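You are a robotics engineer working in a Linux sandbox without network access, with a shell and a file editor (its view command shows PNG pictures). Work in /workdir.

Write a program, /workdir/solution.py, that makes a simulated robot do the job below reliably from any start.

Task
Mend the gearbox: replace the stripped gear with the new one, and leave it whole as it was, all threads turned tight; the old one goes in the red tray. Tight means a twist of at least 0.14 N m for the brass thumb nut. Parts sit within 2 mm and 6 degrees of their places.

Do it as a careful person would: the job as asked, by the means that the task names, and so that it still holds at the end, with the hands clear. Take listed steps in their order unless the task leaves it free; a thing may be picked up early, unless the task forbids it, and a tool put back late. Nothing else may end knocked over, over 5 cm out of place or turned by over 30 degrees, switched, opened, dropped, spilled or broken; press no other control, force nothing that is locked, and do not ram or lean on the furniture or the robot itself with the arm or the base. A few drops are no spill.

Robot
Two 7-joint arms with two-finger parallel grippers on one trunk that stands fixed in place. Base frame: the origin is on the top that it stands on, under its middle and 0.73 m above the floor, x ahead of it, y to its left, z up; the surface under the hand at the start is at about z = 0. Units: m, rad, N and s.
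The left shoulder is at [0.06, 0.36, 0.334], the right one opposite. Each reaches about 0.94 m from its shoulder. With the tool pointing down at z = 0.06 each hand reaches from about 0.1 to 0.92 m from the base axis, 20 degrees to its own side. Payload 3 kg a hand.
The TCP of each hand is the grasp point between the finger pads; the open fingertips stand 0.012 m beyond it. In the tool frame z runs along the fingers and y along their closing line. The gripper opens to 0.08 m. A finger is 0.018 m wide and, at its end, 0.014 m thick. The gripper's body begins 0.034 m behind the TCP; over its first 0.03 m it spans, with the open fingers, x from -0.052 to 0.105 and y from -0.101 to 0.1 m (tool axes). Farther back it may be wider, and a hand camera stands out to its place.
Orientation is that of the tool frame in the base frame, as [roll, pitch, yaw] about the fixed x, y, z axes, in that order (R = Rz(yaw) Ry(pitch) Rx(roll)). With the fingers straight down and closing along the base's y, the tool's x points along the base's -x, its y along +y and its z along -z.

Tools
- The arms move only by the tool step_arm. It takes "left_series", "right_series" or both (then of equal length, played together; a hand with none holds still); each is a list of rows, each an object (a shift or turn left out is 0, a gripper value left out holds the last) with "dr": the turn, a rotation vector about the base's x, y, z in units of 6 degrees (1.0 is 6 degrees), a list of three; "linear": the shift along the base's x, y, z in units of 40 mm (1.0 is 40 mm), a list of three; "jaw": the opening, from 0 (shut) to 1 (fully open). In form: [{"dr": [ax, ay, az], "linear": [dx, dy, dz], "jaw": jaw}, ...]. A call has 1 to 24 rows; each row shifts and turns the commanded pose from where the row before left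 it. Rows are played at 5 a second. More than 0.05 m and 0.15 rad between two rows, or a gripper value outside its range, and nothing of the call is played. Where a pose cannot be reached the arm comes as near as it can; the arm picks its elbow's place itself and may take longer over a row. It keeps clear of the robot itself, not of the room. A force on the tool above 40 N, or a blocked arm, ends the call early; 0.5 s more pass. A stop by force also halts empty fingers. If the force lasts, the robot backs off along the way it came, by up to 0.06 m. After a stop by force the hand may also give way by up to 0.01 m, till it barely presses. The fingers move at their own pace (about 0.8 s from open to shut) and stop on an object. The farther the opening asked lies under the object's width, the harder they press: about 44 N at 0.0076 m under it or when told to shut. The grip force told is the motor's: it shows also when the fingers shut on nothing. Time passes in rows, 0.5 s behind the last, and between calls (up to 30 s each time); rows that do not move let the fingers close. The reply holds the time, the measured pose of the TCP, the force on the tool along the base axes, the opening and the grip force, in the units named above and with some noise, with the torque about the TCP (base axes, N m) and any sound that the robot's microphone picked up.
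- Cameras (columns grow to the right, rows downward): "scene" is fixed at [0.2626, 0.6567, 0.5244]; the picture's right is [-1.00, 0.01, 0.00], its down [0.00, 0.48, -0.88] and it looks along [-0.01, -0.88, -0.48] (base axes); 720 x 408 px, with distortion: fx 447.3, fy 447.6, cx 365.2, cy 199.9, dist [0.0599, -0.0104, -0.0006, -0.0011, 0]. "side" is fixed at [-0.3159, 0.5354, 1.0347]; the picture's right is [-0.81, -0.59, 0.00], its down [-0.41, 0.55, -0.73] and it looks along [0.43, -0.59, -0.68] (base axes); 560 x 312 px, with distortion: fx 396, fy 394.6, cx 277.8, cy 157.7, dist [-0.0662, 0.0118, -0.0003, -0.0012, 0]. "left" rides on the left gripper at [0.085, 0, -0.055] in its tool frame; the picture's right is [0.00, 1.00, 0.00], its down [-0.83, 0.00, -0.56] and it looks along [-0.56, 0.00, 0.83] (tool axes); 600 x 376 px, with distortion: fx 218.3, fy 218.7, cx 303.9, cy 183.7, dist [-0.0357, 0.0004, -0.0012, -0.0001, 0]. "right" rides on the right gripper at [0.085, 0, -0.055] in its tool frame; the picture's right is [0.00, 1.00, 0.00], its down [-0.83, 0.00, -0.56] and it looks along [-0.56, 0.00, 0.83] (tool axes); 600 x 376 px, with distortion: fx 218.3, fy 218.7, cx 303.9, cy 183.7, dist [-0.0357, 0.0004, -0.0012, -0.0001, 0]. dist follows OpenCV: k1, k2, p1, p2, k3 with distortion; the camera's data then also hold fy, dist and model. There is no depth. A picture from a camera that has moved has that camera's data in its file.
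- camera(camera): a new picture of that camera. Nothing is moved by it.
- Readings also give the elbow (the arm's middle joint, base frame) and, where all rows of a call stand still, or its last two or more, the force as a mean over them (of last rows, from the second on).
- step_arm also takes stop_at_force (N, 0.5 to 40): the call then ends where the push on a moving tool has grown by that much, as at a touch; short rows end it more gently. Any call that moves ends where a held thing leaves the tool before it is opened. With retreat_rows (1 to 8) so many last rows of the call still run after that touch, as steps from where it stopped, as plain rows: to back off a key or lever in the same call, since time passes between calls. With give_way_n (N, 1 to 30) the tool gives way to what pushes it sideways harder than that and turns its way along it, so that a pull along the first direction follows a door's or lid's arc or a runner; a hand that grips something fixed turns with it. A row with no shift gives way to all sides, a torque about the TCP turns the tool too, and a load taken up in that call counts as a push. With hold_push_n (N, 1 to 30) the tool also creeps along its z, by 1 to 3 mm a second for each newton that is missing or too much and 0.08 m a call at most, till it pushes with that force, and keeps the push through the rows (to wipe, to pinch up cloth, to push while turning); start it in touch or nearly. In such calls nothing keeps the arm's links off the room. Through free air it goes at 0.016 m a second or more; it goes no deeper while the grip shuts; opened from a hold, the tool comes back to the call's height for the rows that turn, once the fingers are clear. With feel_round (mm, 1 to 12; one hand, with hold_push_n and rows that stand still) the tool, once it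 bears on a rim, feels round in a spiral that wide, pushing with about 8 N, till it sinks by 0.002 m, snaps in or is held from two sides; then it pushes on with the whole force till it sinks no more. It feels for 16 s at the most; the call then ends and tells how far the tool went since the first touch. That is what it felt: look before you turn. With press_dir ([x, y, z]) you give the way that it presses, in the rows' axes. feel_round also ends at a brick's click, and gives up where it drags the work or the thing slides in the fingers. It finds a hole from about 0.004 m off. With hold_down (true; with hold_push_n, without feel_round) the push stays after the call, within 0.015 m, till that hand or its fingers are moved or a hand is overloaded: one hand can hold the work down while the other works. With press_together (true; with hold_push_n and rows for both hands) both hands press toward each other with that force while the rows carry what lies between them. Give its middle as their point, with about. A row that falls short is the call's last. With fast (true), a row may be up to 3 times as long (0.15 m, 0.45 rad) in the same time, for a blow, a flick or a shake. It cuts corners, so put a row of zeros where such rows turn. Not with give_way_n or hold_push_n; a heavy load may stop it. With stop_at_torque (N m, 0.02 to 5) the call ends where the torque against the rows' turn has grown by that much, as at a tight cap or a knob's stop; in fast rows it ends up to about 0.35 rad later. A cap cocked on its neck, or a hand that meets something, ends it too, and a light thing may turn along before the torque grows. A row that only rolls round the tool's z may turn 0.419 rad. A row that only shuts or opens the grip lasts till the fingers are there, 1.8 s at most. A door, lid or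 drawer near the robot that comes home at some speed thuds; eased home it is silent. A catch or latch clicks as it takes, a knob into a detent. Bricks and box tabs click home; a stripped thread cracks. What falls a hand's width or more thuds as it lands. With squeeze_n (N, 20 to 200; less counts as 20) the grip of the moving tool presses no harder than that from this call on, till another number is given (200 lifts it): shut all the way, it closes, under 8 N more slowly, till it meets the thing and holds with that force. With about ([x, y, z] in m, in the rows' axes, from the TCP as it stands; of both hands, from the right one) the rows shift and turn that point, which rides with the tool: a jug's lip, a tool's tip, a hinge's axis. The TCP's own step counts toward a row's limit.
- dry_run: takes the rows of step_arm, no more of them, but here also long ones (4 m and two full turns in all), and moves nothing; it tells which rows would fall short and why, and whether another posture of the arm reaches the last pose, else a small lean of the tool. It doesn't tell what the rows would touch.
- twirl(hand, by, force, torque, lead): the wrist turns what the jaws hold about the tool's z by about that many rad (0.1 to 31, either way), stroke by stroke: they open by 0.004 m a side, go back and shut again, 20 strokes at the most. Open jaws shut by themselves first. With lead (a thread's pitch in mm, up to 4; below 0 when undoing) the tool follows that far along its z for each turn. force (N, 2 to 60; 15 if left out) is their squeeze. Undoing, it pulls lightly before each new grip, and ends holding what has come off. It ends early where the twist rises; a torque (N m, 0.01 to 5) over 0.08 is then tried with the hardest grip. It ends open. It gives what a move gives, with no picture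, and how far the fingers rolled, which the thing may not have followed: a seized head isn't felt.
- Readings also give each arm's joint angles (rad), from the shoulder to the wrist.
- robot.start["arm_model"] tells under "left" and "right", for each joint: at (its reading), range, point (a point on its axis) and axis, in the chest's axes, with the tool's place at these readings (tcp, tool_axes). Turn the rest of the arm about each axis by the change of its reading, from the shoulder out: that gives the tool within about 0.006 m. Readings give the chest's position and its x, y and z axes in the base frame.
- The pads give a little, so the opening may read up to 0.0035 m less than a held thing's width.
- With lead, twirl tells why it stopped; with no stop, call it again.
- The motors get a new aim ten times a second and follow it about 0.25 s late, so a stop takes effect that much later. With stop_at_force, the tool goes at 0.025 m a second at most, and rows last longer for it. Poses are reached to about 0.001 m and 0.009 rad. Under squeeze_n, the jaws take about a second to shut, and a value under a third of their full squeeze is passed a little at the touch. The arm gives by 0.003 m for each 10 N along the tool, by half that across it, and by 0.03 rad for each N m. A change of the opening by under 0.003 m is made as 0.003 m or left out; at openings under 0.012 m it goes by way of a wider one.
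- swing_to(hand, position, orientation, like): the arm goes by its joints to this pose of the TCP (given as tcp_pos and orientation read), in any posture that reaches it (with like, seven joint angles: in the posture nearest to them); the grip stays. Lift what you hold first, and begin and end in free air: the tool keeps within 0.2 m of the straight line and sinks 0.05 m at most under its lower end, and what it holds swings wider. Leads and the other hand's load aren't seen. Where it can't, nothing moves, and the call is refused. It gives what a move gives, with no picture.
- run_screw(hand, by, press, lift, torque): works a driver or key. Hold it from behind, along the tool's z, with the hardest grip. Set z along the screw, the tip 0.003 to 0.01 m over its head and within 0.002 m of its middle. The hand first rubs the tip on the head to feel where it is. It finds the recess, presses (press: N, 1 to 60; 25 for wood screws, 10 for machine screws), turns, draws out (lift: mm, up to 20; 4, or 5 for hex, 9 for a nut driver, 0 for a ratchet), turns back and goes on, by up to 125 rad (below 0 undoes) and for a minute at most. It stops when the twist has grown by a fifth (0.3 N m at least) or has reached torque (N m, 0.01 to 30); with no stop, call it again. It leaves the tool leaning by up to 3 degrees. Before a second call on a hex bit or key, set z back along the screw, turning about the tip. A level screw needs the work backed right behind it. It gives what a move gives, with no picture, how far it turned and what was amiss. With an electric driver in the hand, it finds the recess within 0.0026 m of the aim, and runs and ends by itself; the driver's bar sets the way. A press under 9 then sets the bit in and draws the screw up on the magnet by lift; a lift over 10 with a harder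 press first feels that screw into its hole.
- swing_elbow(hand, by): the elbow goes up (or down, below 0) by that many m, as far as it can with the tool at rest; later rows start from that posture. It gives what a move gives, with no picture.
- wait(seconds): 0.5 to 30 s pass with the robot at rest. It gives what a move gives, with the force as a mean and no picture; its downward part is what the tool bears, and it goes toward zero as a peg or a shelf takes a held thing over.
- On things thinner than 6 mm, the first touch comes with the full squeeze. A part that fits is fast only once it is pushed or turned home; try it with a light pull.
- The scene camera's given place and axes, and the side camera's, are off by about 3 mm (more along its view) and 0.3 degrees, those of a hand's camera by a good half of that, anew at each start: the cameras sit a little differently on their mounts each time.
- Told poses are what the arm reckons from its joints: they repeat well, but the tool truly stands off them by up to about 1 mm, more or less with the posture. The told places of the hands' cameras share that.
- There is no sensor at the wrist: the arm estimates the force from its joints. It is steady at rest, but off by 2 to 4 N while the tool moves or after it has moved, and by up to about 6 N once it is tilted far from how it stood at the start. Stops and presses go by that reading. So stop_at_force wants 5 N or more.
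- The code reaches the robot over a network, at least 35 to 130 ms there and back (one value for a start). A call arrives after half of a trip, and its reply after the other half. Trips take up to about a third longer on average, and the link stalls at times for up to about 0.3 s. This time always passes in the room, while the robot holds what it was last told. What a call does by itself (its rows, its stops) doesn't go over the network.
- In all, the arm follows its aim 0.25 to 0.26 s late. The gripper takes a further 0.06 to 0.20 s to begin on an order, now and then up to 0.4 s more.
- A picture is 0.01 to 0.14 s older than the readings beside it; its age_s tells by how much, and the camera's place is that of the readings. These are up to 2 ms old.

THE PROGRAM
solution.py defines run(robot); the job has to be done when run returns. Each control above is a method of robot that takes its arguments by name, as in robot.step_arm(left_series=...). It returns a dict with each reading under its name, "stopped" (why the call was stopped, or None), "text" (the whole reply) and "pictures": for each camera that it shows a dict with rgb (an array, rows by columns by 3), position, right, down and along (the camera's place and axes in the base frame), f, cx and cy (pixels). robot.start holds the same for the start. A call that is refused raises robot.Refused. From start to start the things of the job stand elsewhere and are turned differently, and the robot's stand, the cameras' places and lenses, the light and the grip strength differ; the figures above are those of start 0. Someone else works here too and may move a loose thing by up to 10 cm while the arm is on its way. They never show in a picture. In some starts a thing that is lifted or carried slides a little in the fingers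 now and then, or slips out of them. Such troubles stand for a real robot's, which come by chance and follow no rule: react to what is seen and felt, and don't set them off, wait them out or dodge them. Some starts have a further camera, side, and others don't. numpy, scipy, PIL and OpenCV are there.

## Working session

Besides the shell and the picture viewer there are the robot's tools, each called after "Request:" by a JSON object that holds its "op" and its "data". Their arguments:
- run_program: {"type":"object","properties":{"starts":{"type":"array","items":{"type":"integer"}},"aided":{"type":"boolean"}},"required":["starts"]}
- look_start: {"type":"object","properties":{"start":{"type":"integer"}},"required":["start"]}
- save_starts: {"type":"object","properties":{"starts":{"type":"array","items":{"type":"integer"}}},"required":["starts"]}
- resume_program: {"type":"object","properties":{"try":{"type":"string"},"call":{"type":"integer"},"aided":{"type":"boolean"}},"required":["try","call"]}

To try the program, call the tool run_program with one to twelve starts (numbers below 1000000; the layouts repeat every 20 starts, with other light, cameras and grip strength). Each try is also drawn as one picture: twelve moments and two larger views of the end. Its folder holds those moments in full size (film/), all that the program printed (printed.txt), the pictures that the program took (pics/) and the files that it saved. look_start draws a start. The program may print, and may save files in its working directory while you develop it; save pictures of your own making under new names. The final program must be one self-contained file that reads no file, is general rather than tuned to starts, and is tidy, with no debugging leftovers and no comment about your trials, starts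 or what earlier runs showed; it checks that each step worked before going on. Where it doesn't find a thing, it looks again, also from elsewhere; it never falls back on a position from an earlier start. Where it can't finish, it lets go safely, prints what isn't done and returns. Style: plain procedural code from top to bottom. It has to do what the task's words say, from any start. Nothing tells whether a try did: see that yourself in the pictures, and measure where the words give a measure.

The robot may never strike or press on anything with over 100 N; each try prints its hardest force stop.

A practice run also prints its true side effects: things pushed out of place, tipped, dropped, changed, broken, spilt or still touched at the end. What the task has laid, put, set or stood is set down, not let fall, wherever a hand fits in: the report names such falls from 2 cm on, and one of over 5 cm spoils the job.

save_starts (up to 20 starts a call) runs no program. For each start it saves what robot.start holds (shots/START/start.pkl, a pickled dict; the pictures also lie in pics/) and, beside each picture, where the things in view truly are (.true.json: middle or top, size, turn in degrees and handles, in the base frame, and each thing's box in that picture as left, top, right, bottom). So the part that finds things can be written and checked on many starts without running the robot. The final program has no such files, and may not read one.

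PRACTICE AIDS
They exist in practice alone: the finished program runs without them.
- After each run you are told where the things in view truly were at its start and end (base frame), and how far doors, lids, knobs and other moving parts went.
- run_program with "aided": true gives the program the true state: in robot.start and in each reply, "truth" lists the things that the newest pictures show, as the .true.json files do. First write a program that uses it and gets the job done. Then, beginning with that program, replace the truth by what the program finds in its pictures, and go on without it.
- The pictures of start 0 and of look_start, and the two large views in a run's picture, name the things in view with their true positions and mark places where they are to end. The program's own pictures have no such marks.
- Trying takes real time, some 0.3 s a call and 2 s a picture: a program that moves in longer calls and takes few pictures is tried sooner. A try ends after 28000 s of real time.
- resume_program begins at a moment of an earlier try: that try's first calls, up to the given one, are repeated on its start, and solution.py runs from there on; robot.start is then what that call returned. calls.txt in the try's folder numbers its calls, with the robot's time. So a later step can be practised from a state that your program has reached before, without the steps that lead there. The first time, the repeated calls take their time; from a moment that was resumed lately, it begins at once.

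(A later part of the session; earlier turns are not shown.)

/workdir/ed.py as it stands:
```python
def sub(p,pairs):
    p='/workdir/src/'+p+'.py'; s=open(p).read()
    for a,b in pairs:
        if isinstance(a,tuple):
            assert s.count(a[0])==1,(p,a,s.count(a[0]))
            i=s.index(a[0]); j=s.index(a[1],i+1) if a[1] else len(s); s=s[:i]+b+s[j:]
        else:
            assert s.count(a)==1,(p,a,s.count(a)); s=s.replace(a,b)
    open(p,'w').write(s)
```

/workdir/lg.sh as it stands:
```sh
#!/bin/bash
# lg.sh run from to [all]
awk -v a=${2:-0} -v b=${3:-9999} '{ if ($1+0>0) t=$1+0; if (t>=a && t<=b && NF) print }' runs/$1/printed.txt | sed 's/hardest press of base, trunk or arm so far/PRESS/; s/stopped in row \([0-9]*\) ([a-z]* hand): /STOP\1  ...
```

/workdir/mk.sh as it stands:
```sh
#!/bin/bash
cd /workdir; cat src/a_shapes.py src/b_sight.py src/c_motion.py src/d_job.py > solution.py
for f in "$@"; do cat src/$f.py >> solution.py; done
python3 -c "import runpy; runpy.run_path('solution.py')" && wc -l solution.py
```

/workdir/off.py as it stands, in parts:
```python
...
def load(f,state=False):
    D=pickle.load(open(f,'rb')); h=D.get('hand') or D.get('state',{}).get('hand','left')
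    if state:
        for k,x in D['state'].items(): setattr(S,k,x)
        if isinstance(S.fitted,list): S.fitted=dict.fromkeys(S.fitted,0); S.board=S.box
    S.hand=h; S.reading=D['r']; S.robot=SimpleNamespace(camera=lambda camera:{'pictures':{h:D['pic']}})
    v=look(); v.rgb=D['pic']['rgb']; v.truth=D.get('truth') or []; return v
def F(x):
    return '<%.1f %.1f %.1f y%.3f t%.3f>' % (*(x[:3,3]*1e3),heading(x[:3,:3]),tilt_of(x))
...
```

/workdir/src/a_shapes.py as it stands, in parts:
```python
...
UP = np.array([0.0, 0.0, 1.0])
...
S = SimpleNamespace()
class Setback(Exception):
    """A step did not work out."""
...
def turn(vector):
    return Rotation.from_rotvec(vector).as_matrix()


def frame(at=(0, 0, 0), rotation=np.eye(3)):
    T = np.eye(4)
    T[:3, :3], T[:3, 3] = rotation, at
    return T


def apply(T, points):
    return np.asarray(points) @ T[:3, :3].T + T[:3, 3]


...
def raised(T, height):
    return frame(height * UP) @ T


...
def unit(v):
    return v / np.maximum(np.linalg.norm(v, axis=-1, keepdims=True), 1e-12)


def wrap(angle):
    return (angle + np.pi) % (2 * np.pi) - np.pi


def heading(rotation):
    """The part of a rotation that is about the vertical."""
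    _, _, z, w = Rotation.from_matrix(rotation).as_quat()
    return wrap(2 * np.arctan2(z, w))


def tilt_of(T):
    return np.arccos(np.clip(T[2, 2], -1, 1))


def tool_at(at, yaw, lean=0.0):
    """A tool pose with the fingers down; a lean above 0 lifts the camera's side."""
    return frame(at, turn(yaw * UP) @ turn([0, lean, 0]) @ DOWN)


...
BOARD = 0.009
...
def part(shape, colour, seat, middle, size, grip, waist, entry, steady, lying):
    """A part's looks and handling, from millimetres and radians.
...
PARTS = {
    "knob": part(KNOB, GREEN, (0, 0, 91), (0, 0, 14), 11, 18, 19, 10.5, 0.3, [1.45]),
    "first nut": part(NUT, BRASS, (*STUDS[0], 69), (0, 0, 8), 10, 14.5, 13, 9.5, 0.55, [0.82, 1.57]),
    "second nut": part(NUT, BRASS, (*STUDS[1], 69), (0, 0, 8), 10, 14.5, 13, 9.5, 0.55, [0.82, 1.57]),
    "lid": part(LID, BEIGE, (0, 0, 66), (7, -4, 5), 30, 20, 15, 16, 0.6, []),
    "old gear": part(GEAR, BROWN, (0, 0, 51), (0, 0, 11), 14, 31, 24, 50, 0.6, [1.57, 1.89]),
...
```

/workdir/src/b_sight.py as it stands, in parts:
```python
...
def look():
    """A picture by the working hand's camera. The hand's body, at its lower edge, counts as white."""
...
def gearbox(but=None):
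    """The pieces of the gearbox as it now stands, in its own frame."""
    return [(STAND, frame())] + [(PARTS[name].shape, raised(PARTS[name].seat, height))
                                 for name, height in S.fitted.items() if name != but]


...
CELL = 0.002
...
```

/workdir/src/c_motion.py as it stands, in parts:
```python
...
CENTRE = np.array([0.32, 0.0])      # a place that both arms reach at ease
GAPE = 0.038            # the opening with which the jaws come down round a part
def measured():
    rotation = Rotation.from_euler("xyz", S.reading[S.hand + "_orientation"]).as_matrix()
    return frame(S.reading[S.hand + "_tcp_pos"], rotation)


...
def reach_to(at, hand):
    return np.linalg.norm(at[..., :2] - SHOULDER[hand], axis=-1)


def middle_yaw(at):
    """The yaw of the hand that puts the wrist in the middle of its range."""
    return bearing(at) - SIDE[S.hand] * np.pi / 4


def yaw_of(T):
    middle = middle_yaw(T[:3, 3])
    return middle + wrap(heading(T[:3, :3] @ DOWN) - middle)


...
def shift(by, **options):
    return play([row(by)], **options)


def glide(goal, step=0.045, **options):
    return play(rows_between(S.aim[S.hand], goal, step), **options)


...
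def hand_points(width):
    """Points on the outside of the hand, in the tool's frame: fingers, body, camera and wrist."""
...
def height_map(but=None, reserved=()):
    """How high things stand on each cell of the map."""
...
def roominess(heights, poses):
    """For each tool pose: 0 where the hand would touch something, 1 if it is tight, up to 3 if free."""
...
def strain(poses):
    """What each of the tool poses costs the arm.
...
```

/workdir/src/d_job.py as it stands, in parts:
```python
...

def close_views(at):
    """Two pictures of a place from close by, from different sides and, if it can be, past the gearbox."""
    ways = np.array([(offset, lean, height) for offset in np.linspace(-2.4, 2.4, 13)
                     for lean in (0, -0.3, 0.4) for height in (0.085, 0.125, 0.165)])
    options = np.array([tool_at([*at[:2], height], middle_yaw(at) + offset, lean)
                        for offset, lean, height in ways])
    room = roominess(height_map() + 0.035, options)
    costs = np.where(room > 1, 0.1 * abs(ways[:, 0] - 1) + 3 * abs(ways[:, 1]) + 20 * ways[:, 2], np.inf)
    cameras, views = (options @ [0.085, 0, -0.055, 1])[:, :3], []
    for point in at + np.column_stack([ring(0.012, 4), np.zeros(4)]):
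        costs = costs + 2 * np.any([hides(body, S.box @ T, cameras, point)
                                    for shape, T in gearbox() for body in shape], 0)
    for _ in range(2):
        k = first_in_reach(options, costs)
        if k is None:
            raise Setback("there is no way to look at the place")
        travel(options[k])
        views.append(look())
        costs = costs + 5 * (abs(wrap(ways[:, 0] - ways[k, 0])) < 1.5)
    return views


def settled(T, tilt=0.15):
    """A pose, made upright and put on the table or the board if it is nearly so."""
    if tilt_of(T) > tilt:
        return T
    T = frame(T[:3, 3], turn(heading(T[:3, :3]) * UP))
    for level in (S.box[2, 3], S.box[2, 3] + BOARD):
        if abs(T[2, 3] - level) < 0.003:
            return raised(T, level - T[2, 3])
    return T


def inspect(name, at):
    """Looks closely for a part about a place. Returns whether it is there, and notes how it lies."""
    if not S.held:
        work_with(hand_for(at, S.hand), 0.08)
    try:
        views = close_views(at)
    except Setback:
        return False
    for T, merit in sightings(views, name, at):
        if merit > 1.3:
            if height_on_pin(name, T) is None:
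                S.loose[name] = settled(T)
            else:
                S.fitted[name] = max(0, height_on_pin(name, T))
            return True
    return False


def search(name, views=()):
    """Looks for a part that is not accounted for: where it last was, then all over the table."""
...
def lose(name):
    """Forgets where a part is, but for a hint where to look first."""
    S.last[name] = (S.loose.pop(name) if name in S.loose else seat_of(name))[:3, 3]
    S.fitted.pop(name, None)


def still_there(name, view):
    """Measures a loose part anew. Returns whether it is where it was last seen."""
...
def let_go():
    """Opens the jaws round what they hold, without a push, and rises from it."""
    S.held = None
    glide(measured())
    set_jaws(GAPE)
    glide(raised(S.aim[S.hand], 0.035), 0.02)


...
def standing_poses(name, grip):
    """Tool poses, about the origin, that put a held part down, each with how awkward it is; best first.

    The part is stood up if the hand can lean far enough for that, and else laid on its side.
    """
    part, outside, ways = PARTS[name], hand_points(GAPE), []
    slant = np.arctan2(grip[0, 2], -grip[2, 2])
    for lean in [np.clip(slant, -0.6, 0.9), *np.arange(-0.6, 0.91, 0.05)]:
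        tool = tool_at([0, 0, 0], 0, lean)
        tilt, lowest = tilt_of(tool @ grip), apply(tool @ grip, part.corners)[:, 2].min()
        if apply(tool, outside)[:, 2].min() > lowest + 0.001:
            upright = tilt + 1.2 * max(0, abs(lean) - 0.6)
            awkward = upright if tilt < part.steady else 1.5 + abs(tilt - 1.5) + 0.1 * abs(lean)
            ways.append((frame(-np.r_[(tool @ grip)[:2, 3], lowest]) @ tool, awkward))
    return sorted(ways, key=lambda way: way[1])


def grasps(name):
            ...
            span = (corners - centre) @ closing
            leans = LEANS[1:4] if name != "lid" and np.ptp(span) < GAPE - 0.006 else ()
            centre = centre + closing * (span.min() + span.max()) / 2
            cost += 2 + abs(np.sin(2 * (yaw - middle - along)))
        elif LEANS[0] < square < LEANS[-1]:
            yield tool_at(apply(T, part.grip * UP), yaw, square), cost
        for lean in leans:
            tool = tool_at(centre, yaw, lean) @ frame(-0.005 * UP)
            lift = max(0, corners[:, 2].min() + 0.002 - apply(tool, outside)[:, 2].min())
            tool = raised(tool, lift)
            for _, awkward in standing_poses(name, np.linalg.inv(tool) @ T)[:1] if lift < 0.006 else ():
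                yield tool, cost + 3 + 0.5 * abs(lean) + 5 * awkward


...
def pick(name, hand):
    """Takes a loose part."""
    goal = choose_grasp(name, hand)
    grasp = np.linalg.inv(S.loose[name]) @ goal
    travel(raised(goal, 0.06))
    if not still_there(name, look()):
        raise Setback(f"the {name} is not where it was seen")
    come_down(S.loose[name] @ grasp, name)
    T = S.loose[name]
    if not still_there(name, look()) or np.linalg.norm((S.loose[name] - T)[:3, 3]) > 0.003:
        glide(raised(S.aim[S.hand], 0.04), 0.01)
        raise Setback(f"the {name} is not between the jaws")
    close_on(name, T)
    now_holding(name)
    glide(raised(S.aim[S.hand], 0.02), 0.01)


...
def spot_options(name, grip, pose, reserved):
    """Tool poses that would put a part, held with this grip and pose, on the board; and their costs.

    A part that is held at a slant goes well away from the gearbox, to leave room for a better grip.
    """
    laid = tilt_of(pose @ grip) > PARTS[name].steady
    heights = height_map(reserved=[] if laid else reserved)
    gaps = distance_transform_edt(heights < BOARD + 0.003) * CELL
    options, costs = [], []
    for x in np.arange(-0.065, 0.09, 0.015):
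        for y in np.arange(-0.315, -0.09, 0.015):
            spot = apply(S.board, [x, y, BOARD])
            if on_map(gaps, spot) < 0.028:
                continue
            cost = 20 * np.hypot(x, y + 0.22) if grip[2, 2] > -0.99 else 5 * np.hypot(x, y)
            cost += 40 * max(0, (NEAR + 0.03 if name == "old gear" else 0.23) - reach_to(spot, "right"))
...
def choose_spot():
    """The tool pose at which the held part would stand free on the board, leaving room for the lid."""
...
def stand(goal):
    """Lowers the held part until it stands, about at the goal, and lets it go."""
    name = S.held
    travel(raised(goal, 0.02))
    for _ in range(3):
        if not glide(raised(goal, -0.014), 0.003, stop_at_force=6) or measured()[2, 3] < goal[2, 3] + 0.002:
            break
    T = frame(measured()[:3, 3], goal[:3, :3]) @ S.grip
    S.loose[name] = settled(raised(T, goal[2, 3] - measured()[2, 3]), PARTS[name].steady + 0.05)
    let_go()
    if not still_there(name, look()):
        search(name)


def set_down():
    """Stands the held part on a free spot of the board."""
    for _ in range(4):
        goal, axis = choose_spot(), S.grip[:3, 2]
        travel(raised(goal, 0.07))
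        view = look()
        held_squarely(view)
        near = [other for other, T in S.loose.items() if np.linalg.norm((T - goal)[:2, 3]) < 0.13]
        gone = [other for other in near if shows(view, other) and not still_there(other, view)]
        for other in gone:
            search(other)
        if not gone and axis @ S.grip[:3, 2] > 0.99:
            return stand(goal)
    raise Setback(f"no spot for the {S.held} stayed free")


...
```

View /tmp/a.png

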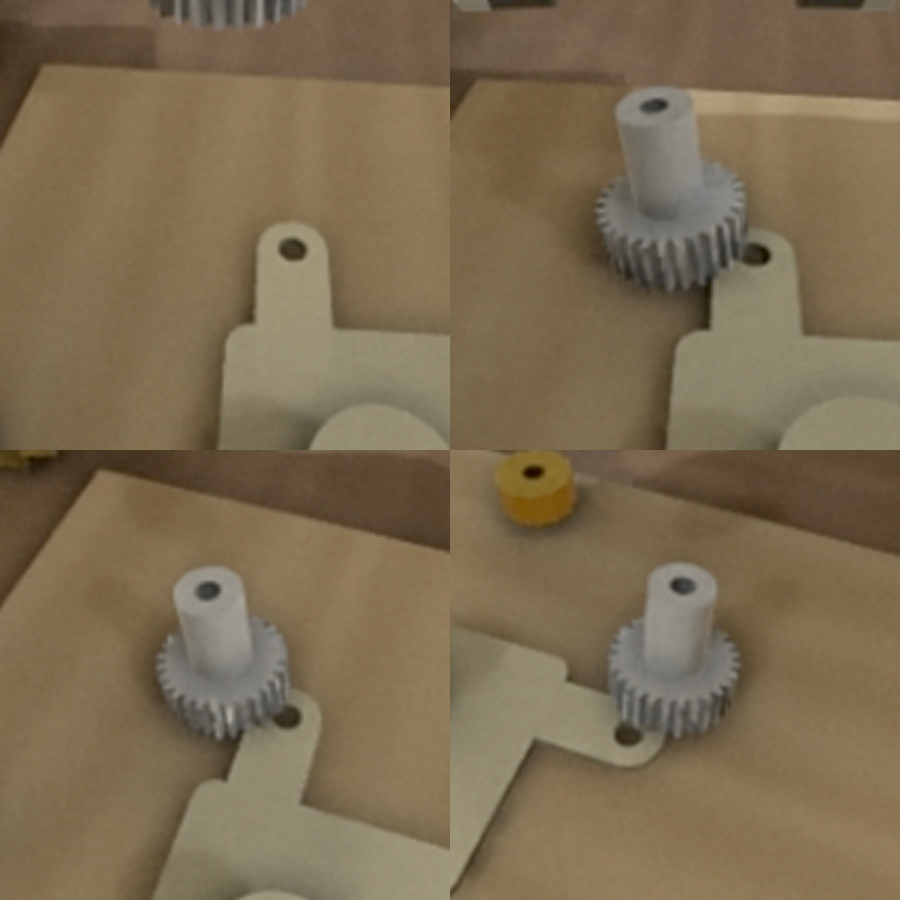

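```bash
cd /workdir && python3 - <<'E'
exec(open('/workdir/ed.py').read())
sub('d_job',[
('heights < BOARD + 0.003) * CELL','heights < S.board[2, 3] + BOARD + 0.001) * CELL'),
(('def close_views(at):','    cameras, views ='),'''def close_views(at):
    """Two close pictures of a place, from different sides and, if it can be, past the gearbox."""
    ways = np.array([(offset, lean, height, aside) for offset in np.linspace(-2.4, 2.4, 13)
                     for lean in (0, -0.3, 0.4) for height in (0.085, 0.125, 0.165) for aside in (0, 0.045)])
    options = np.array([tool_at([*(at[:2] + aside * unit(CENTRE - at[:2])), height], middle_yaw(at) + offset, lean)
                        for offset, lean, height, aside in ways])
    room = roominess(height_map() + 0.035, options)
    costs = np.where(room > 1, abs(ways - (1, 0, 0, 0)) @ (0.1, 3, 20, 25), np.inf)
'''),
('''        costs = costs + 5 * (abs(wrap(ways[:, 0] - ways[k, 0])) < 1.5)
''','''        costs = costs + 5 * np.maximum(0, 1.6 - abs(wrap(ways[:, 0] - ways[k, 0])))
'''),
('''        goal, axis = choose_spot(), S.grip[:3, 2]
''','''        goal, grip = choose_spot(), S.grip
'''),
('''        if not gone and axis @ S.grip[:3, 2] > 0.99:
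            return stand(goal)
''','''        if not gone and grip[:3, 2] @ S.grip[:3, 2] > 0.99:
            planned, now = (apply(goal @ each, PARTS[S.held].corners)[:, 2].min() for each in (grip, S.grip))
            return stand(raised(goal, planned - now))
'''),
])
E
cat > /tmp/cv.py <<'E'
exec(open('/workdir/off.py').read())
straighten=lambda:None; in_reach=lambda g:True; travel=lambda g:print('   ',np.round(g[:3,3]*1e3),'yaw %.2f lean %.2f ped %.3f'%(yaw_of(g),np.arcsin(g[2,0]),reach_to(apply(g,hand_points(GAPE)),'right').min()))
v=load('/workdir/runs/034_start21/v006.pkl',True); S.cramped=False; look=lambda:None; S.board=S.box; S.back=0.371
for at in ([.152,-.224,.015],[.26,-.22,.015],[.19,-.3,.015],[.23,-.14,.015],[.25,-.43,.015],[.253,-.053,.115],[.309,-.041,.083],[.217,-.093,.083],[.13,-.05,.01],[.35,0,.015],[.13,-.28,.01]):
    print(at); t=time.time()
    try: close_views(np.array(at))
    except Setback as e: print('   ',e)
print(time.time()-t)
E
python3 /tmp/cv.py
```

```text
[0.152, -0.224, 0.015]
    [ 152. -224.   85.] yaw -2.20 lean 0.00 ped 0.099
    [ 179. -188.   85.] yaw 0.20 lean 0.00 ped 0.109
[0.26, -0.22, 0.015]
    [ 260. -220.   85.] yaw -1.22 lean 0.00 ped 0.136
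    [ 260. -220.   85.] yaw 0.38 lean 0.00 ped 0.131
[0.19, -0.3, 0.015]
    [ 190. -300.   85.] yaw -2.56 lean -0.30 ped 0.099
    [ 208. -259.   85.] yaw -0.16 lean 0.40 ped 0.101
[0.23, -0.14, 0.015]
    [ 230. -140.  125.] yaw -0.83 lean 0.00 ped 0.171
    [ 230. -140.  125.] yaw -3.63 lean 0.00 ped 0.171
[0.25, -0.43, 0.015]
    [ 250. -430.   85.] yaw -1.72 lean -0.30 ped 0.095
    [ 257. -386.   85.] yaw -3.32 lean 0.00 ped 0.134
[0.253, -0.053, 0.115]
    [253. -53. 165.] yaw -1.12 lean 0.00 ped 0.257
    [253. -53. 165.] yaw 0.48 lean 0.00 ped 0.248
[0.309, -0.041, 0.083]
    [309. -41. 165.] yaw -1.00 lean 0.00 ped 0.296
    [309. -41. 165.] yaw 0.60 lean 0.00 ped 0.289
[0.217, -0.093, 0.083]
    [217. -93. 165.] yaw -1.22 lean 0.00 ped 0.211
    [217. -93. 165.] yaw 0.38 lean 0.00 ped 0.200
[0.13, -0.05, 0.01]
    [130. -50.  85.] yaw -0.19 lean 0.00 ped 0.215
    [130. -50. 125.] yaw -1.79 lean 0.00 ped 0.253
[0.35, 0, 0.015]
    [350.   0. 125.] yaw -0.88 lean 0.00 ped 0.354
    [350.   0. 125.] yaw -2.88 lean 0.00 ped 0.372
[0.13, -0.28, 0.01]
    [ 155. -243.   85.] yaw -1.85 lean -0.30 ped 0.100
    [ 155. -243.   85.] yaw -2.65 lean -0.30 ped 0.100
0.07171463966369629
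```

```bash
cd /workdir && ./mk.sh y_toss z_debug
```

```text
1715 solution.py
```

Request:
{"op": "run_program", "data": {"starts": [41,42,46,45], "aided": true}}

```text
start 41: the program ran to its end; ended at 1033 s after 653 calls; force stops 0; side effects: none; picture: runs/035_start41/film.png
truly, at the start (base frame, m): gear middle [0.152, -0.224, 0.016], turned 31.0 degrees; gearbox lid middle [0.263, -0.064, 0.076], turned -90.0 degrees; brass thumb nut middle [0.309, -0.041, 0.076], turned -90.0 degrees; brass thumb nut middle [0.217, -0.093, 0.076], turned -90.0 degrees; swing knob middle [0.253, -0.053, 0.104], turned -90.0 degrees; scrap top [0.263, 0.202, 0.013], turned -90.0 degrees; gearbox leaflet middle [0.501, -0.07, 0.133], turned -97.0 degrees; yellow t-shirt middle [0.479, -0.453, 0.035], its own corners (two of the hem, then the upper outer ends) [[0.56, -0.458, 0.002], [0.484, -0.476, 0.001], [0.463, -0.355, 0.001], [0.54, -0.526, 0.003]], the middle of its top edge [0.387, -0.4, 0.002], 17% lying open; motor on its stand middle [0.26, 0.001, 0.061], turned -90.0 degrees; blue shorts middle [0.502, 0.333, 0.033], its own corners (two of the hem, then the upper outer ends) [[0.554, 0.324, 0.001], [0.549, 0.441, 0.001], [0.441, 0.455, 0.003], [0.414, 0.306, 0.003]], the middle of its top edge [0.486, 0.411, 0.001], 18% lying open; red tray middle [0.263, 0.202, 0.02], turned -90.0 degrees
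truly, at the end (base frame, m): gear middle [0.338, -0.174, 0.025], turned -49.0 degrees; gearbox lid middle [0.264, -0.064, 0.077], turned -90.0 degrees; brass thumb nut middle [0.188, -0.172, 0.016], turned 14.0 degrees; brass thumb nut middle [0.218, -0.093, 0.076], turned -90.0 degrees; swing knob middle [0.292, -0.339, 0.022], turned 100.0 degrees; scrap top [0.263, 0.202, 0.013], turned -90.0 degrees
  play 2 <337.5 -172.8 74.6 y-0.206 t0.004v> lag 0.0 F [-2.1, -1.2, 1.3] M -0.13 w 38.1 0.1
1027.3 .. look 131 <337.5 -172.8 74.6 y-0.206 t0.004v> w 38.1  gear[338, -174, 25] y-49.0 t0
1027.3 ...   fit <338.1 -173.5 8.8 y-0.590 t0.000> -> (<337.6 -173.7 8.9 y-0.590 t0.000> 0.6178) 
1027.3 .. still_there new gear #131 -> True 
The gearbox is mended, and the old gear is in the red tray.
1027.3  ===== <lambda>
1027.3  ===== w
1027.3  rest
1031.2 . swing True [0.866, 0.291, 0.236, 1.995, -0.091, 0.867, 0.946] -> [0.691, -0.459, 0.019, 2.545, 0.014, 1.056, 0.7]
1033.2 . swing True [0.691, -0.459, 0.019, 2.545, 0.014, 1.056, 0.7] -> [-0.075, -0.333, 0.058, 1.838, 0.023, 1.639, -0.023]

start 42: the program ran to its end; ended at 1165 s after 731 calls; force stops 0; side effects: none; picture: runs/035_start42/film.png
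truly, at the start (base frame, m): gear middle [0.225, -0.21, 0.025], turned 159.0 degrees; gearbox lid middle [0.263, -0.114, 0.076], turned -90.0 degrees; brass thumb nut middle [0.309, -0.091, 0.076], turned -90.0 degrees; brass thumb nut middle [0.217, -0.143, 0.076], turned -90.0 degrees; swing knob middle [0.253, -0.103, 0.104], turned -90.0 degrees; scrap top [0.263, 0.152, 0.013], turned -90.0 degrees; yellow t-shirt middle [0.479, -0.503, 0.035], its own corners (two of the hem, then the upper outer ends) [[0.56, -0.508, 0.002], [0.484, -0.526, 0.001], [0.463, -0.405, 0.001], [0.54, -0.576, 0.003]], the middle of its top edge [0.387, -0.45, 0.002], 17% lying open; gearbox leaflet middle [0.521, -0.081, 0.133], turned -90.0 degrees; blue shorts middle [0.502, 0.283, 0.033], its own corners (two of the hem, then the upper outer ends) [[0.554, 0.274, 0.001], [0.549, 0.391, 0.001], [0.441, 0.405, 0.003], [0.414, 0.256, 0.003]], the middle of its top edge [0.486, 0.361, 0.001], 18% lying open
truly, at the end (base frame, m): gear middle [0.278, -0.289, 0.022], turned 59.0 degrees; gearbox lid middle [0.263, -0.114, 0.077], turned -90.0 degrees; brass thumb nut middle [0.294, -0.402, 0.016], turned -120.0 degrees; brass thumb nut middle [0.217, -0.143, 0.076], turned -90.0 degrees; swing knob middle [0.339, -0.223, 0.022], turned -88.0 degrees; scrap top [0.263, 0.152, 0.013], turned -90.0 degrees
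ew gear #136 -> True 
1157.5 . look 137 <267.6 -282.5 29.2 y-0.556 t0.299v> w 37.8  gear[278, -289, 22] y59.0 t90
1157.5 ..   fit <289.4 -295.9 22.1 y2.571 t1.493> -> (<286.7 -294.3 21.7 y2.570 t1.493> 0.6204) 
1157.5 . still_there new gear #137 -> True 
Setback: the new gear is not between the jaws.
GAVE UP ('new gear#1',)
The gearbox is mended, and the old gear is in the red tray.
1159.1  ===== <lambda>
1159.1  ===== w
1159.1  rest
1163.4 . swing True [1.271, 0.41, 0.017, 1.871, -0.337, 0.665, 0.974] -> [0.696, -0.461, 0.014, 2.546, 0.012, 1.052, 0.705]
1165.5 . swing True [0.696, -0.461, 0.014, 2.546, 0.012, 1.052, 0.705] -> [-0.068, -0.335, 0.051, 1.84, 0.021, 1.635, -0.017]

start 46: the program ran to its end; ended at 1107 s after 685 calls; force stops 0; side effects: none; picture: runs/035_start46/film.png
truly, at the start (base frame, m): gear middle [0.298, -0.208, 0.025], turned -139.0 degrees; gearbox lid middle [0.263, 0.036, 0.076], turned -90.0 degrees; brass thumb nut middle [0.309, 0.059, 0.076], turned -90.0 degrees; brass thumb nut middle [0.217, 0.007, 0.076], turned -90.0 degrees; swing knob middle [0.253, 0.047, 0.104], turned -90.0 degrees; scrap top [0.263, 0.302, 0.013], turned -90.0 degrees; gearbox leaflet middle [0.517, 0.083, 0.133], turned -93.0 degrees; blue shorts middle [0.502, 0.433, 0.033], its own corners (two of the hem, then the upper outer ends) [[0.554, 0.424, 0.001], [0.549, 0.541, 0.001], [0.441, 0.556, 0.003], [0.414, 0.406, 0.003]], the middle of its top edge [0.485, 0.511, 0.001], 18% lying open; yellow t-shirt middle [0.479, -0.353, 0.035], its own corners (two of the hem, then the upper outer ends) [[0.56, -0.357, 0.002], [0.484, -0.376, 0.001], [0.463, -0.255, 0.001], [0.54, -0.426, 0.003]], the middle of its top edge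 [0.388, -0.3, 0.002], 17% lying open; red tray middle [0.263, 0.302, 0.02], turned -90.0 degrees; motor on its stand middle [0.26, 0.101, 0.061], turned -90.0 degrees; repair board middle [0.263, 0.042, 0.005], turned -90.0 degrees
truly, at the end (base frame, m): gear middle [0.248, -0.224, 0.025], turned -156.0 degrees; gearbox lid middle [0.264, 0.036, 0.077], turned -90.0 degrees; brass thumb nut middle [0.338, -0.193, 0.016], turned 176.0 degrees; brass thumb nut middle [0.218, 0.007, 0.076], turned -90.0 degrees; swing knob middle [0.339, -0.073, 0.022], turned 5.0 degrees; scrap top [0.263, 0.302, 0.013], turned -90.0 degrees
    play 2 <248.4 -223.3 74.8 y-2.048 t0.007v> lag -0.7 F [1.0, -0.6, -0.8] M 0.14 w 38.0 0.0
1100.4 .. look 138 <248.4 -223.3 74.8 y-2.048 t0.007v> w 38.0  gear[248, -224, 25] y-156.0 t0
1100.4 ...   fit <248.2 -223.5 8.7 y-0.002 t0.000> -> (<248.3 -223.9 8.8 y-0.005 t0.000> 0.649) 
1100.4 .. still_there new gear #138 -> True 
The gearbox is mended, and the old gear is in the red tray.
1100.4  ===== <lambda>
1100.4  ===== w
1100.4  rest
1104.9 . swing True [0.724, 0.368, 0.572, 1.946, -0.25, 0.89, -0.625] -> [0.688, -0.461, 0.023, 2.546, 0.019, 1.054, 0.7]
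1106.9 . swing True [0.688, -0.461, 0.023, 2.546, 0.019, 1.054, 0.7] -> [-0.07, -0.337, 0.054, 1.841, 0.017, 1.634, -0.016]

start 45: the program ran to its end; ended at 751 s after 474 calls; force stops 1, the hardest at 40 N; side effects: none; picture: runs/035_start45/film.png
truly, at the start (base frame, m): gear middle [0.247, -0.29, 0.025], turned -7.0 degrees; gearbox lid middle [0.263, -0.064, 0.076], turned -90.0 degrees; brass thumb nut middle [0.309, -0.041, 0.076], turned -90.0 degrees; brass thumb nut middle [0.217, -0.093, 0.076], turned -90.0 degrees; swing knob middle [0.253, -0.053, 0.104], turned -90.0 degrees; scrap top [0.263, 0.202, 0.013], turned -90.0 degrees; yellow t-shirt middle [0.479, -0.453, 0.035], its own corners (two of the hem, then the upper outer ends) [[0.56, -0.458, 0.002], [0.484, -0.476, 0.001], [0.463, -0.355, 0.001], [0.54, -0.526, 0.003]], the middle of its top edge [0.387, -0.4, 0.002], 17% lying open; gearbox leaflet middle [0.479, -0.12, 0.133], turned -89.0 degrees; blue shorts middle [0.502, 0.333, 0.033], its own corners (two of the hem, then the upper outer ends) [[0.554, 0.324, 0.001], [0.549, 0.441, 0.001], [0.441, 0.455, 0.003], [0.414, 0.306, 0.003]], the middle of its top edge [0.486, 0.411, 0.001], 18% lying open; motor on its stand middle [0.26, 0.001, 0.061], turned -90.0 degrees; red tray middle [0.263, 0.202, 0.02], turned -90.0 degrees
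truly, at the end (base frame, m): gear middle [0.279, -0.158, 0.025], turned -81.0 degrees; gearbox lid middle [0.263, -0.064, 0.077], turned -90.0 degrees; brass thumb nut middle [0.323, -0.293, 0.016], turned -109.0 degrees; brass thumb nut middle [0.217, -0.093, 0.076], turned -90.0 degrees; swing knob middle [0.324, -0.204, 0.022], turned -166.0 degrees; scrap top [0.263, 0.202, 0.013], turned -90.0 degrees
   play 2 <279.6 -156.6 73.9 y2.112 t0.010v> lag -0.5 F [-0.1, -0.2, 0.8] M -0.08 w 38.4 0.0
 741.5 .. look 92 <279.6 -156.6 73.9 y2.112 t0.010v> w 38.4  gear[279, -158, 25] y-81.0 t0
 741.5 ...   fit <279.0 -157.5 9.0 y-2.146 t0.000> -> (<279.4 -157.8 9.0 y-2.145 t0.000> 0.6574) 
 741.5 .. still_there new gear #92 -> True 
The gearbox is mended, and the old gear is in the red tray.
 741.5  ===== <lambda>
 741.5  ===== w
 741.5  rest
 749.1 . swing True [0.456, 0.244, 0.733, 2.138, -0.222, 0.84, -2.848] -> [0.691, -0.457, 0.023, 2.541, 0.01, 1.061, 0.709]
 751.1 . swing True [0.691, -0.457, 0.023, 2.541, 0.01, 1.061, 0.709] -> [-0.068, -0.333, 0.054, 1.836, 0.017, 1.637, -0.016]
```

```bash
cd /workdir && python3 /tmp/ts.py 035 | cut -c1-600; grep -h "out of reach" runs/035*/printed.txt | cut -c1-260
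```

```text
035_start41 s(l0.00) s(l0.00) g(188,-174 l0.00) nut@0 
 218 TOSS first nut lean 0.75  g(297,-272 l0.30) nut@90 s(l0.35) g(262,-224 l0.75) nut@90 s(l0.45) g(292,-322 l0.00) nut@0 OK 318 s(l0.00) g(338,-173 l0.00) knob@0 
 359 TOSS knob lean 0.75  g(291,-297 l0.30) knob@83 s(l0.25) g(264,-237 l0.75) knob@81 s(l0.50) g(292,-322 l0.00) knob@0 OK 449 s(l0.00) g(152,-223 l0.00) gear@0 [480 the arm cannot follow.] OK 480 s(l0.00) g(187,-173 l0.00) nut@0 
 524 TOSS first nut lean 0.75  g(265,-186 l0.30) gear@0 s(l0.31) g(293,-353 l0.00) nut@0 OK 587 s(l0.01) g(338,-173 l0.00) knob@0 
 622 TOSS knob lean 0.5  g(272,-320 l0.00) knob@83 s(l0.05) g(244,-224 l0.45) knob@81 s(l0.70) g(264,-323 l0.00) knob@0 OK 730 s(l0.01) g(279,-158 l0.00) gear@0 
 781 TOSS new gear lean 0.75  g(199,-194 l0.00) gear@106 s(l0.35) g(273,-219 l0.00) gear@106 s(l0.35) g(272,-220 l0.00) gear@106 s(l0.35) g(269,-221 l0.55) gear@106 s(l0.55) g(320,-293 l0.00) gear@0 [1010 the new gear could not be taken squarely.] OK 1013 s(l0.00)
035_start42 s(l0.00) s(l0.00) g(292,-386 l0.00) nut@0 
 203 TOSS first nut lean 0.0  g(289,-288 l0.00) nut@0 OK 232 s(l0.00) g(336,-222 l0.00) knob@0 
 275 TOSS knob lean 0.75  g(261,-328 l0.30) knob@81 s(l0.75) g(251,-354 l0.30) [343 the arm cannot follow.] g(250,-355 l0.00) knob@0 OK 368 s(l0.00) g(224,-209 l0.30) gear@0 s(l0.30) g(292,-341 l0.00) gear@0 " g(285,-302 l0.00) gear@0 OK 501 s(l0.00) g(292,-387 l0.00) nut@0 
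 545 TOSS first nut lean 0.75  g(227,-286 l0.00) nut@90 s(l0.05) g(307,-292 l0.45) nut@90 s(l0.60) g(334,-386 l0.00) nut@0 OK 669 s(l0.01) g(337,-208 l0.00) knob@0 " g(299,-320 l0.00) knob@81 s(l0.10) g(287,-273 l0.30) knob@82 s(l0.30) g(317,-279 l0.45) knob@81 s(l0.75) g(248,-372 l0.00) knob@0 OK 846 s(l0.00) g(262,-206 l0.00) gear@0 
 902 TOSS new gear lean 0.0  g(268,-361 l0.00) gear@106 [936 the new gear is not between the jaws.] g(269,-361 l0.00) gear@106 s(l0.35) g(272,-292 l0.00) gear@106 s(l0.35) g(267,-273 l0.45) gear@106 " g(265,-272 l0.30) gear@106 s(l0.05) g(270,-284 l0.45) gear@90 " g(268,-283 l0.30) gear@90 " [1157 GAVE UP ('new gear#1',)]
035_start45 s(l0.01) (95 STOP) s(l0.00) g(325,-292 l0.00) nut@0 
 210 TOSS first nut lean 0.0  g(297,-315 l0.00) nut@0 OK 239 s(l0.00) g(322,-218 l0.00) knob@0 
 274 TOSS knob lean 0.75  g(294,-283 l0.30) knob@88 s(l0.30) g(233,-218 l0.45) knob@81 s(l0.80) g(339,-187 l0.00) knob@0 OK 428 s(l0.00) g(248,-289 l0.00) gear@0 
 463 TOSS new gear lean 0.0  g(284,-210 l0.00) gear@0 OK 502 s(l0.00) g(323,-292 l0.00) nut@0 
 547 TOSS first nut lean 0.75  g(240,-270 l0.00) nut@0 OK 583 s(l0.00) g(324,-218 l0.00) knob@0 
 620 TOSS knob lean 0.0  g(303,-295 l0.00) nut@0 OK 646 s(l0.00) g(278,-158 l0.00) gear@0 
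 687 TOSS new gear lean 0.0  g(283,-239 l0.00) gear@0 OK 724 s(l0.00)
035_start46 s(l0.00) s(l0.00) g(339,-147 l0.00) nut@0 
 210 TOSS first nut lean 0.75  g(274,-158 l0.30) nut@180 s(l0.80) g(192,-164 l0.30) nut@90 s(l0.25) g(252,-178 l0.00) nut@0 OK 326 s(l0.01) g(293,-102 l0.00) knob@0 
 360 TOSS knob lean 0.75  g(282,-167 l0.00) gear@0 s(l0.00) g(243,-164 l0.45) knob@82 s(l0.75) g(324,-89 l0.00) knob@0 OK 479 s(l0.00) g(298,-208 l0.00) gear@0 
 518 TOSS new gear lean 0.75  g(261,-180 l0.00) gear@0 OK 558 s(l0.00) g(338,-148 l0.00) nut@0 
 595 TOSS first nut lean 0.75  g(200,-185 l0.00) nut@47 s(l0.60) g(339,-194 l0.00) nut@0 OK 669 s(l0.00) g(339,-74 l0.00) knob@0 
 703 TOSS knob lean 0.75  g(306,-186 l0.00) knob@0 OK 730 s(l0.00) g(248,-222 l0.00) gear@0 
 770 TOSS new gear lean 0.75  g(188,-175 l0.00) gear@106 s(l0.35) g(274,-165 l0.00) gear@106 s(l0.35) g(272,-163 l0.00) gear@106 s(l0.35) g(272,-162 l0.55) gear@106 [963 the new gear is not between the jaws.] g(272,-162 l0.00) gear@106 s(l0.35) g(271,-163 l0.55) gear@90 s(l0.55) g(248,-222 l0.00) gear@0 OK 1090 s(l0.00)
 480.3      play 4 <152.6 -223.3 109.5 y-2.172 t0.002v> lag 0.0 F [0.2, -2.5, 2.1] M -0.04 w 12.6 37.5 left hand out of reach, approached as far as the arm can: row 2 (row 2: the arm would meet the other arm; short by 0.014 m and 0.0
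 343.4 .     play 33 <249.0 -355.3 151.0 y-1.057 t0.253v> lag 0.0 F [-1.1, -0.7, 0.3] M 0.2 w 38.6 0.1 left hand out of reach, approached as far as the arm can: row 18 (row 18: the arm would meet the other arm; short by 0.0 m and 0.0
 450.6      play 4 <327.9 -325.0 111.6 y-0.016 t0.747v> lag 0.0 F [-1.5, -0.9, 3.5] M 0.12 w 47.9 0.0 left hand out of reach, approached as far as the arm can: row 4 (row 4: the arm is stretched; short by 0.019 m and 0.0 rad)
 711.5      play 4 <274.9 -339.6 110.4 y-0.120 t0.749v> lag 0.0 F [-1.1, -2.0, 2.4] M 0.05 w 47.6 0.1 left hand out of reach, approached as far as the arm can: row 3 (row 3: the arm is stretched; short by 0.011 m and 0.0 rad) heard: thud
```

```bash
cd /workdir && ./lg.sh 035_start46 800 965 | grep "choose_\|look\|Setb\|still_there new\|in_reach\|recognise.* 1\.[3-9]" | cut -c1-175 | sed -n 1,44p
```

```text
 805.3 . look 99 <186.0 -176.9 82.3 y-2.821 t0.003v> w 37.6 gear[195, -174, 20] y124.0 t106
 805.3 . still_there new gear #99 -> True 
 812.0 . look 100 <187.6 -176.4 23.2 y-2.804 t0.002v> w 37.6 gear[195, -174, 20] y124.0 t106
 812.0 . still_there new gear #100 -> True 
 814.5 look 101 <188.4 -175.9 43.4 y-2.804 t0.002v> w 12.9 held new gear <210.6 -168.1 44.6 y-2.775 t1.856> gear[195, -173, 40] y125.0 t106
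 814.5 . choose_spot -> <268.5 -167.6 29.5 y0.481 t0.350v> cpu 2.6
 827.4 . look 102 <268.7 -167.4 98.6 y0.477 t0.351v> w 12.9 held new gear <248.8 -177.7 91.6 y0.504 t1.505> gear[263, -170, 93] y-67.0 t85
 835.2 .. look 103 <268.4 -167.7 63.3 y0.477 t0.351v> w 38.0 gear[267, -169, 20] y-47.0 t106
 835.2 .. still_there new gear #103 -> False 
 846.9 .... look 104 <248.6 -177.0 85.5 y-1.215 t0.002v> w 79.9 gear[267, -169, 20] y-47.0 t106
 852.0 .... look 105 <249.4 -177.5 85.5 y0.379 t0.004v> w 79.9 gear[267, -169, 20] y-47.0 t106
 852.0 .... recognise new gear [260.0, -172.0, 24.0] -> (<253.6 -176.4 24.2 y0.490 t1.858> 1.64)
 862.7 . choose_grasp new gear left -> <274.0 -165.6 22.4 y-2.654 t0.000v> 
 872.1 . look 106 <273.2 -164.5 82.6 y-2.651 t0.004v> w 38.3 gear[267, -169, 20] y-47.0 t106
 872.1 . still_there new gear #106 -> True 
 875.6 . look 107 <274.1 -165.1 22.2 y-2.651 t0.004v> w 38.3 gear[267, -169, 20] y-47.0 t106 nut[338, -193, 16] y176.0 t0
 875.6 . still_there new gear #107 -> True 
 878.0 look 108 <273.8 -165.1 42.4 y-2.651 t0.004v> w 12.9 held new gear <253.3 -176.0 44.4 y0.492 t1.858> gear[267, -169, 40] y-47.0 t106 nut[338, -193, 16] y176.0 t0
 878.0 . choose_spot -> <267.1 -165.9 28.4 y-2.575 t0.350v> cpu 2.5
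 885.6 . look 109 <266.5 -165.8 98.7 y-2.577 t0.351v> w 12.9 held new gear <248.0 -177.9 92.8 y0.562 t1.494> gear[261, -170, 94] y-62.0 t86
 893.6 .. look 110 <266.8 -165.6 62.6 y-2.576 t0.351v> w 38.0 gear[265, -167, 20] y-42.0 t106
 893.6 .. still_there new gear #110 -> False 
 902.0 .... look 111 <248.5 -177.4 84.9 y-1.219 t0.003v> w 79.9 gear[265, -167, 20] y-42.0 t106
 907.1 .... look 112 <248.8 -178.1 85.5 y0.381 t0.004v> w 79.9 gear[265, -167, 20] y-42.0 t106
 907.1 .... recognise new gear [264.0, -172.0, 16.0] -> (<252.6 -175.4 24.2 y0.556 t1.848> 1.564)
 918.4 . choose_grasp new gear left -> <272.2 -163.1 22.6 y-2.580 t0.000v> 
 927.8 . look 113 <273.0 -162.4 83.3 y-2.581 t0.004v> w 37.6 gear[265, -167, 20] y-42.0 t106
 927.8 . still_there new gear #113 -> True 
 931.5 . look 114 <272.9 -163.1 22.4 y-2.601 t0.002v> w 37.6 gear[265, -167, 20] y-42.0 t106 nut[338, -193, 16] y176.0 t0
 931.5 . still_there new gear #114 -> True 
 933.7 look 115 <272.7 -162.6 42.7 y-2.601 t0.002v> w 12.9 held new gear <252.6 -174.7 44.5 y0.538 t1.848> gear[265, -167, 41] y-44.0 t106
 933.7 . choose_spot -> <267.5 -165.5 28.8 y-2.575 t0.350v> cpu 2.6
 941.2 . look 116 <267.7 -165.7 98.3 y-2.575 t0.349v> w 12.9 held new gear <248.7 -178.2 92.0 y0.563 t1.490> gear[262, -169, 93] y-62.0 t86
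 949.3 .. look 117 <267.8 -164.7 62.7 y-2.574 t0.349v> w 38.0 gear[266, -167, 20] y-42.0 t106
 949.3 .. still_there new gear #117 -> True 
 949.3 . choose_grasp new gear left -> <272.1 -162.7 28.7 y0.597 t0.550v> 
 959.3 . look 118 <272.2 -162.8 88.5 y0.598 t0.552v> w 38.0 gear[266, -167, 20] y-42.0 t106
 959.3 . still_there new gear #118 -> True 
 963.1 . look 119 <272.6 -162.8 28.4 y0.581 t0.552v> w 38.0 gear[266, -167, 20] y-42.0 t106 nut[338, -193, 16] y176.0 t0
 963.1 . still_there new gear #119 -> False 
Setback: the new gear is not between the jaws.
```

```bash
cd /workdir && cat > /tmp/g2.py <<'E'
exec(open('/workdir/off.py').read())
v=load('/workdir/runs/035_start46/v106.pkl',True); S.cramped=False
name='new gear'; T=S.loose[name]; part=PARTS[name]; print(F(T), 'low', apply(T,part.corners)[:,2].min())
head=np.arctan2(T[1,2],T[0,2]); outside=hand_points(GAPE)
for waist in (0.016,0.02,0.024):
  for yaw,lean in ((head,0.75),(head,0.65),(head,0.55),(head+np.pi,-0.45),(head+np.pi,-0.3)):
    tool=tool_at(apply(T,waist*UP),yaw,lean)@frame(-0.005*UP)
    p=apply(tool,outside); lift=max(0,apply(T,part.corners)[:,2].min()+0.002-p[:,2].min()); tool=raised(tool,lift)
    sp=standing_poses(name,np.linalg.inv(tool)@T)
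    print(waist,lean,'lift %.1f'%(lift*1e3),outside[p[:,2].argmin()]*1e3,'awk %.2f lean %.2f'%(sp[0][1],np.arcsin(sp[0][0][2,0])),'room',roominess(height_map(name),tool[None]),'strain',strain(tool[None]))
E
python3 /tmp/g2.py
```

```text
<253.6 -176.4 24.2 y0.490 t1.858> low 0.007800031439697826
0.016 0.75 lift 2.4 [-10.   19.   12.5] awk 1.55 lean 0.40 room [0] strain [0.02]
0.016 0.65 lift 2.1 [-10.   19.   12.5] awk 1.54 lean 0.30 room [2] strain [0.]
0.016 0.55 lift 1.7 [-10.   19.   12.5] awk 1.53 lean 0.20 room [3] strain [0.]
0.016 -0.45 lift 4.2 [107.   0. -31.] awk 0.86 lean 0.85 room [0] strain [0.]
0.016 -0.3 lift 0.2 [10.  19.  12.5] awk 1.51 lean 0.05 room [1] strain [0.]
0.02 0.75 lift 3.5 [-10.   19.   12.5] awk 1.55 lean 0.40 room [0] strain [0.02]
0.02 0.65 lift 3.2 [-10.   19.   12.5] awk 1.54 lean 0.30 room [2] strain [0.]
0.02 0.55 lift 2.8 [-10.   19.   12.5] awk 1.53 lean 0.20 room [3] strain [0.]
0.02 -0.45 lift 5.3 [107.   0. -31.] awk 0.86 lean 0.85 room [0] strain [0.]
0.02 -0.3 lift 1.3 [10.  19.  12.5] awk 1.51 lean 0.05 room [0] strain [0.]
0.024 0.75 lift 4.7 [-10.   19.   12.5] awk 0.56 lean -0.55 room [0] strain [0.03]
0.024 0.65 lift 4.4 [-10.   19.   12.5] awk 1.54 lean 0.30 room [2] strain [0.01]
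0.024 0.55 lift 4.0 [-10.   19.   12.5] awk 1.53 lean 0.20 room [3] strain [0.]
0.024 -0.45 lift 6.5 [107.   0. -31.] awk 0.86 lean 0.85 room [0] strain [0.]
0.024 -0.3 lift 2.5 [10.  19.  12.5] awk 1.51 lean 0.05 room [0] strain [0.]
```

```bash
cd /workdir && python3 - <<'E'
exec(open('/workdir/ed.py').read())
sub('d_job',[
(('def settled(T, tilt=0.15):','def inspect('),'''def settled(name, T, tilt=0.15):
    """A part's pose, made upright if it is nearly so, and put on the table or board if nearly there."""
    if tilt_of(T) < tilt:
        T = frame(T[:3, 3], turn(heading(T[:3, :3]) * UP))
    for level in (S.box[2, 3], S.box[2, 3] + BOARD):
        if abs(underside(name, T) - level) < 0.003:
            return raised(T, level - underside(name, T))
    return T


'''),
('S.loose[name] = settled(T)','S.loose[name] = settled(name, T)'),
('''    S.loose[name] = settled(raised(T, goal[2, 3] - measured()[2, 3]), PARTS[name].steady + 0.05)
    let_go()
    if not still_there(name, look()):
        search(name)
''','''    S.loose[name] = settled(name, raised(T, goal[2, 3] - measured()[2, 3]), PARTS[name].steady + 0.05)
    let_go()
    if tilt_of(S.loose[name]) > PARTS[name].steady:
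        lose(name)
    if name not in S.loose or not still_there(name, look()):
        search(name)
'''),
('''            planned, now = (apply(goal @ each, PARTS[S.held].corners)[:, 2].min() for each in (grip, S.grip))
            return stand(raised(goal, planned - now))
''','''            return stand(raised(goal, underside(S.held, goal @ grip) - underside(S.held, goal @ S.grip)))
'''),
('''    if not still_there(name, look()) or np.linalg.norm((S.loose[name] - T)[:3, 3]) > 0.003:
        glide(raised(S.aim[S.hand], 0.04), 0.01)
        raise Setback(f"the {name} is not between the jaws")
''','''    if not still_there(name, look()):
        glide(raised(S.aim[S.hand], 0.04), 0.01)
        raise Setback(f"the {name} is not between the jaws")
    if np.linalg.norm((S.loose[name] - T)[:3, 3]) > 0.003:
        shift([*(S.loose[name] - T)[:2, 3], 0])
        T = S.loose[name]
'''),
('''            lift = max(0, corners[:, 2].min() + 0.002 - apply(tool, outside)[:, 2].min())
''','''            lift = max(0, underside(name, T) + 0.0015 - apply(tool, outside)[:, 2].min())
'''),
('if lift < 0.006 else ()','if lift < 0.0065 else ()'),
('''tilt_of(tool @ grip), apply(tool @ grip, part.corners)[:, 2].min()''','''tilt_of(tool @ grip), underside(name, tool @ grip)'''),
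])
open('src/a_shapes.py','a').write('''

def underside(name, T):
    return apply(T, PARTS[name].corners)[:, 2].min()
''')
E
tail -12 src/a_shapes.py | cut -c1-80; head -3 src/b_sight.py; sed -i 's/^name=.new gear.; T=S.loose\[name\];/name="new gear"; T=settled(name,S.loose[name]);/; s/+0.002-p/+0.0015-p/' /tmp/g2.py; python3 /tmp/g2.py | tail -5
```

```text
    "knob": part(KNOB, GREEN, (0, 0, 91), (0, 0, 14), 11, 18, 19, 10.5, 0.3, [1.
    "first nut": part(NUT, BRASS, (*STUDS[0], 69), (0, 0, 8), 10, 14.5, 13, 9.5,
    "second nut": part(NUT, BRASS, (*STUDS[1], 69), (0, 0, 8), 10, 14.5, 13, 9.5
    "lid": part(LID, BEIGE, (0, 0, 66), (7, -4, 5), 30, 20, 15, 16, 0.6, []),
    "old gear": part(GEAR, BROWN, (0, 0, 51), (0, 0, 11), 14, 31, 24, 50, 0.6, [
    "new gear": part(GEAR, WHITE, (0, 0, 51), (0, 0, 11), 14, 31, 24, 50, 0.6, [
}



def underside(name, T):
    return apply(T, PARTS[name].corners)[:, 2].min()
# ---------------------------------------------------------------- pictures

def look():
0.024 0.75 lift 4.2 [-10.   19.   12.5] awk 0.56 lean -0.55 room [0] strain [0.03]
0.024 0.65 lift 3.9 [-10.   19.   12.5] awk 1.54 lean 0.30 room [2] strain [0.01]
0.024 0.55 lift 3.5 [-10.   19.   12.5] awk 1.53 lean 0.20 room [3] strain [0.]
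0.024 -0.45 lift 6.0 [107.   0. -31.] awk 0.86 lean 0.85 room [0] strain [0.]
0.024 -0.3 lift 2.0 [10.  19.  12.5] awk 1.51 lean 0.05 room [0] strain [0.]
```

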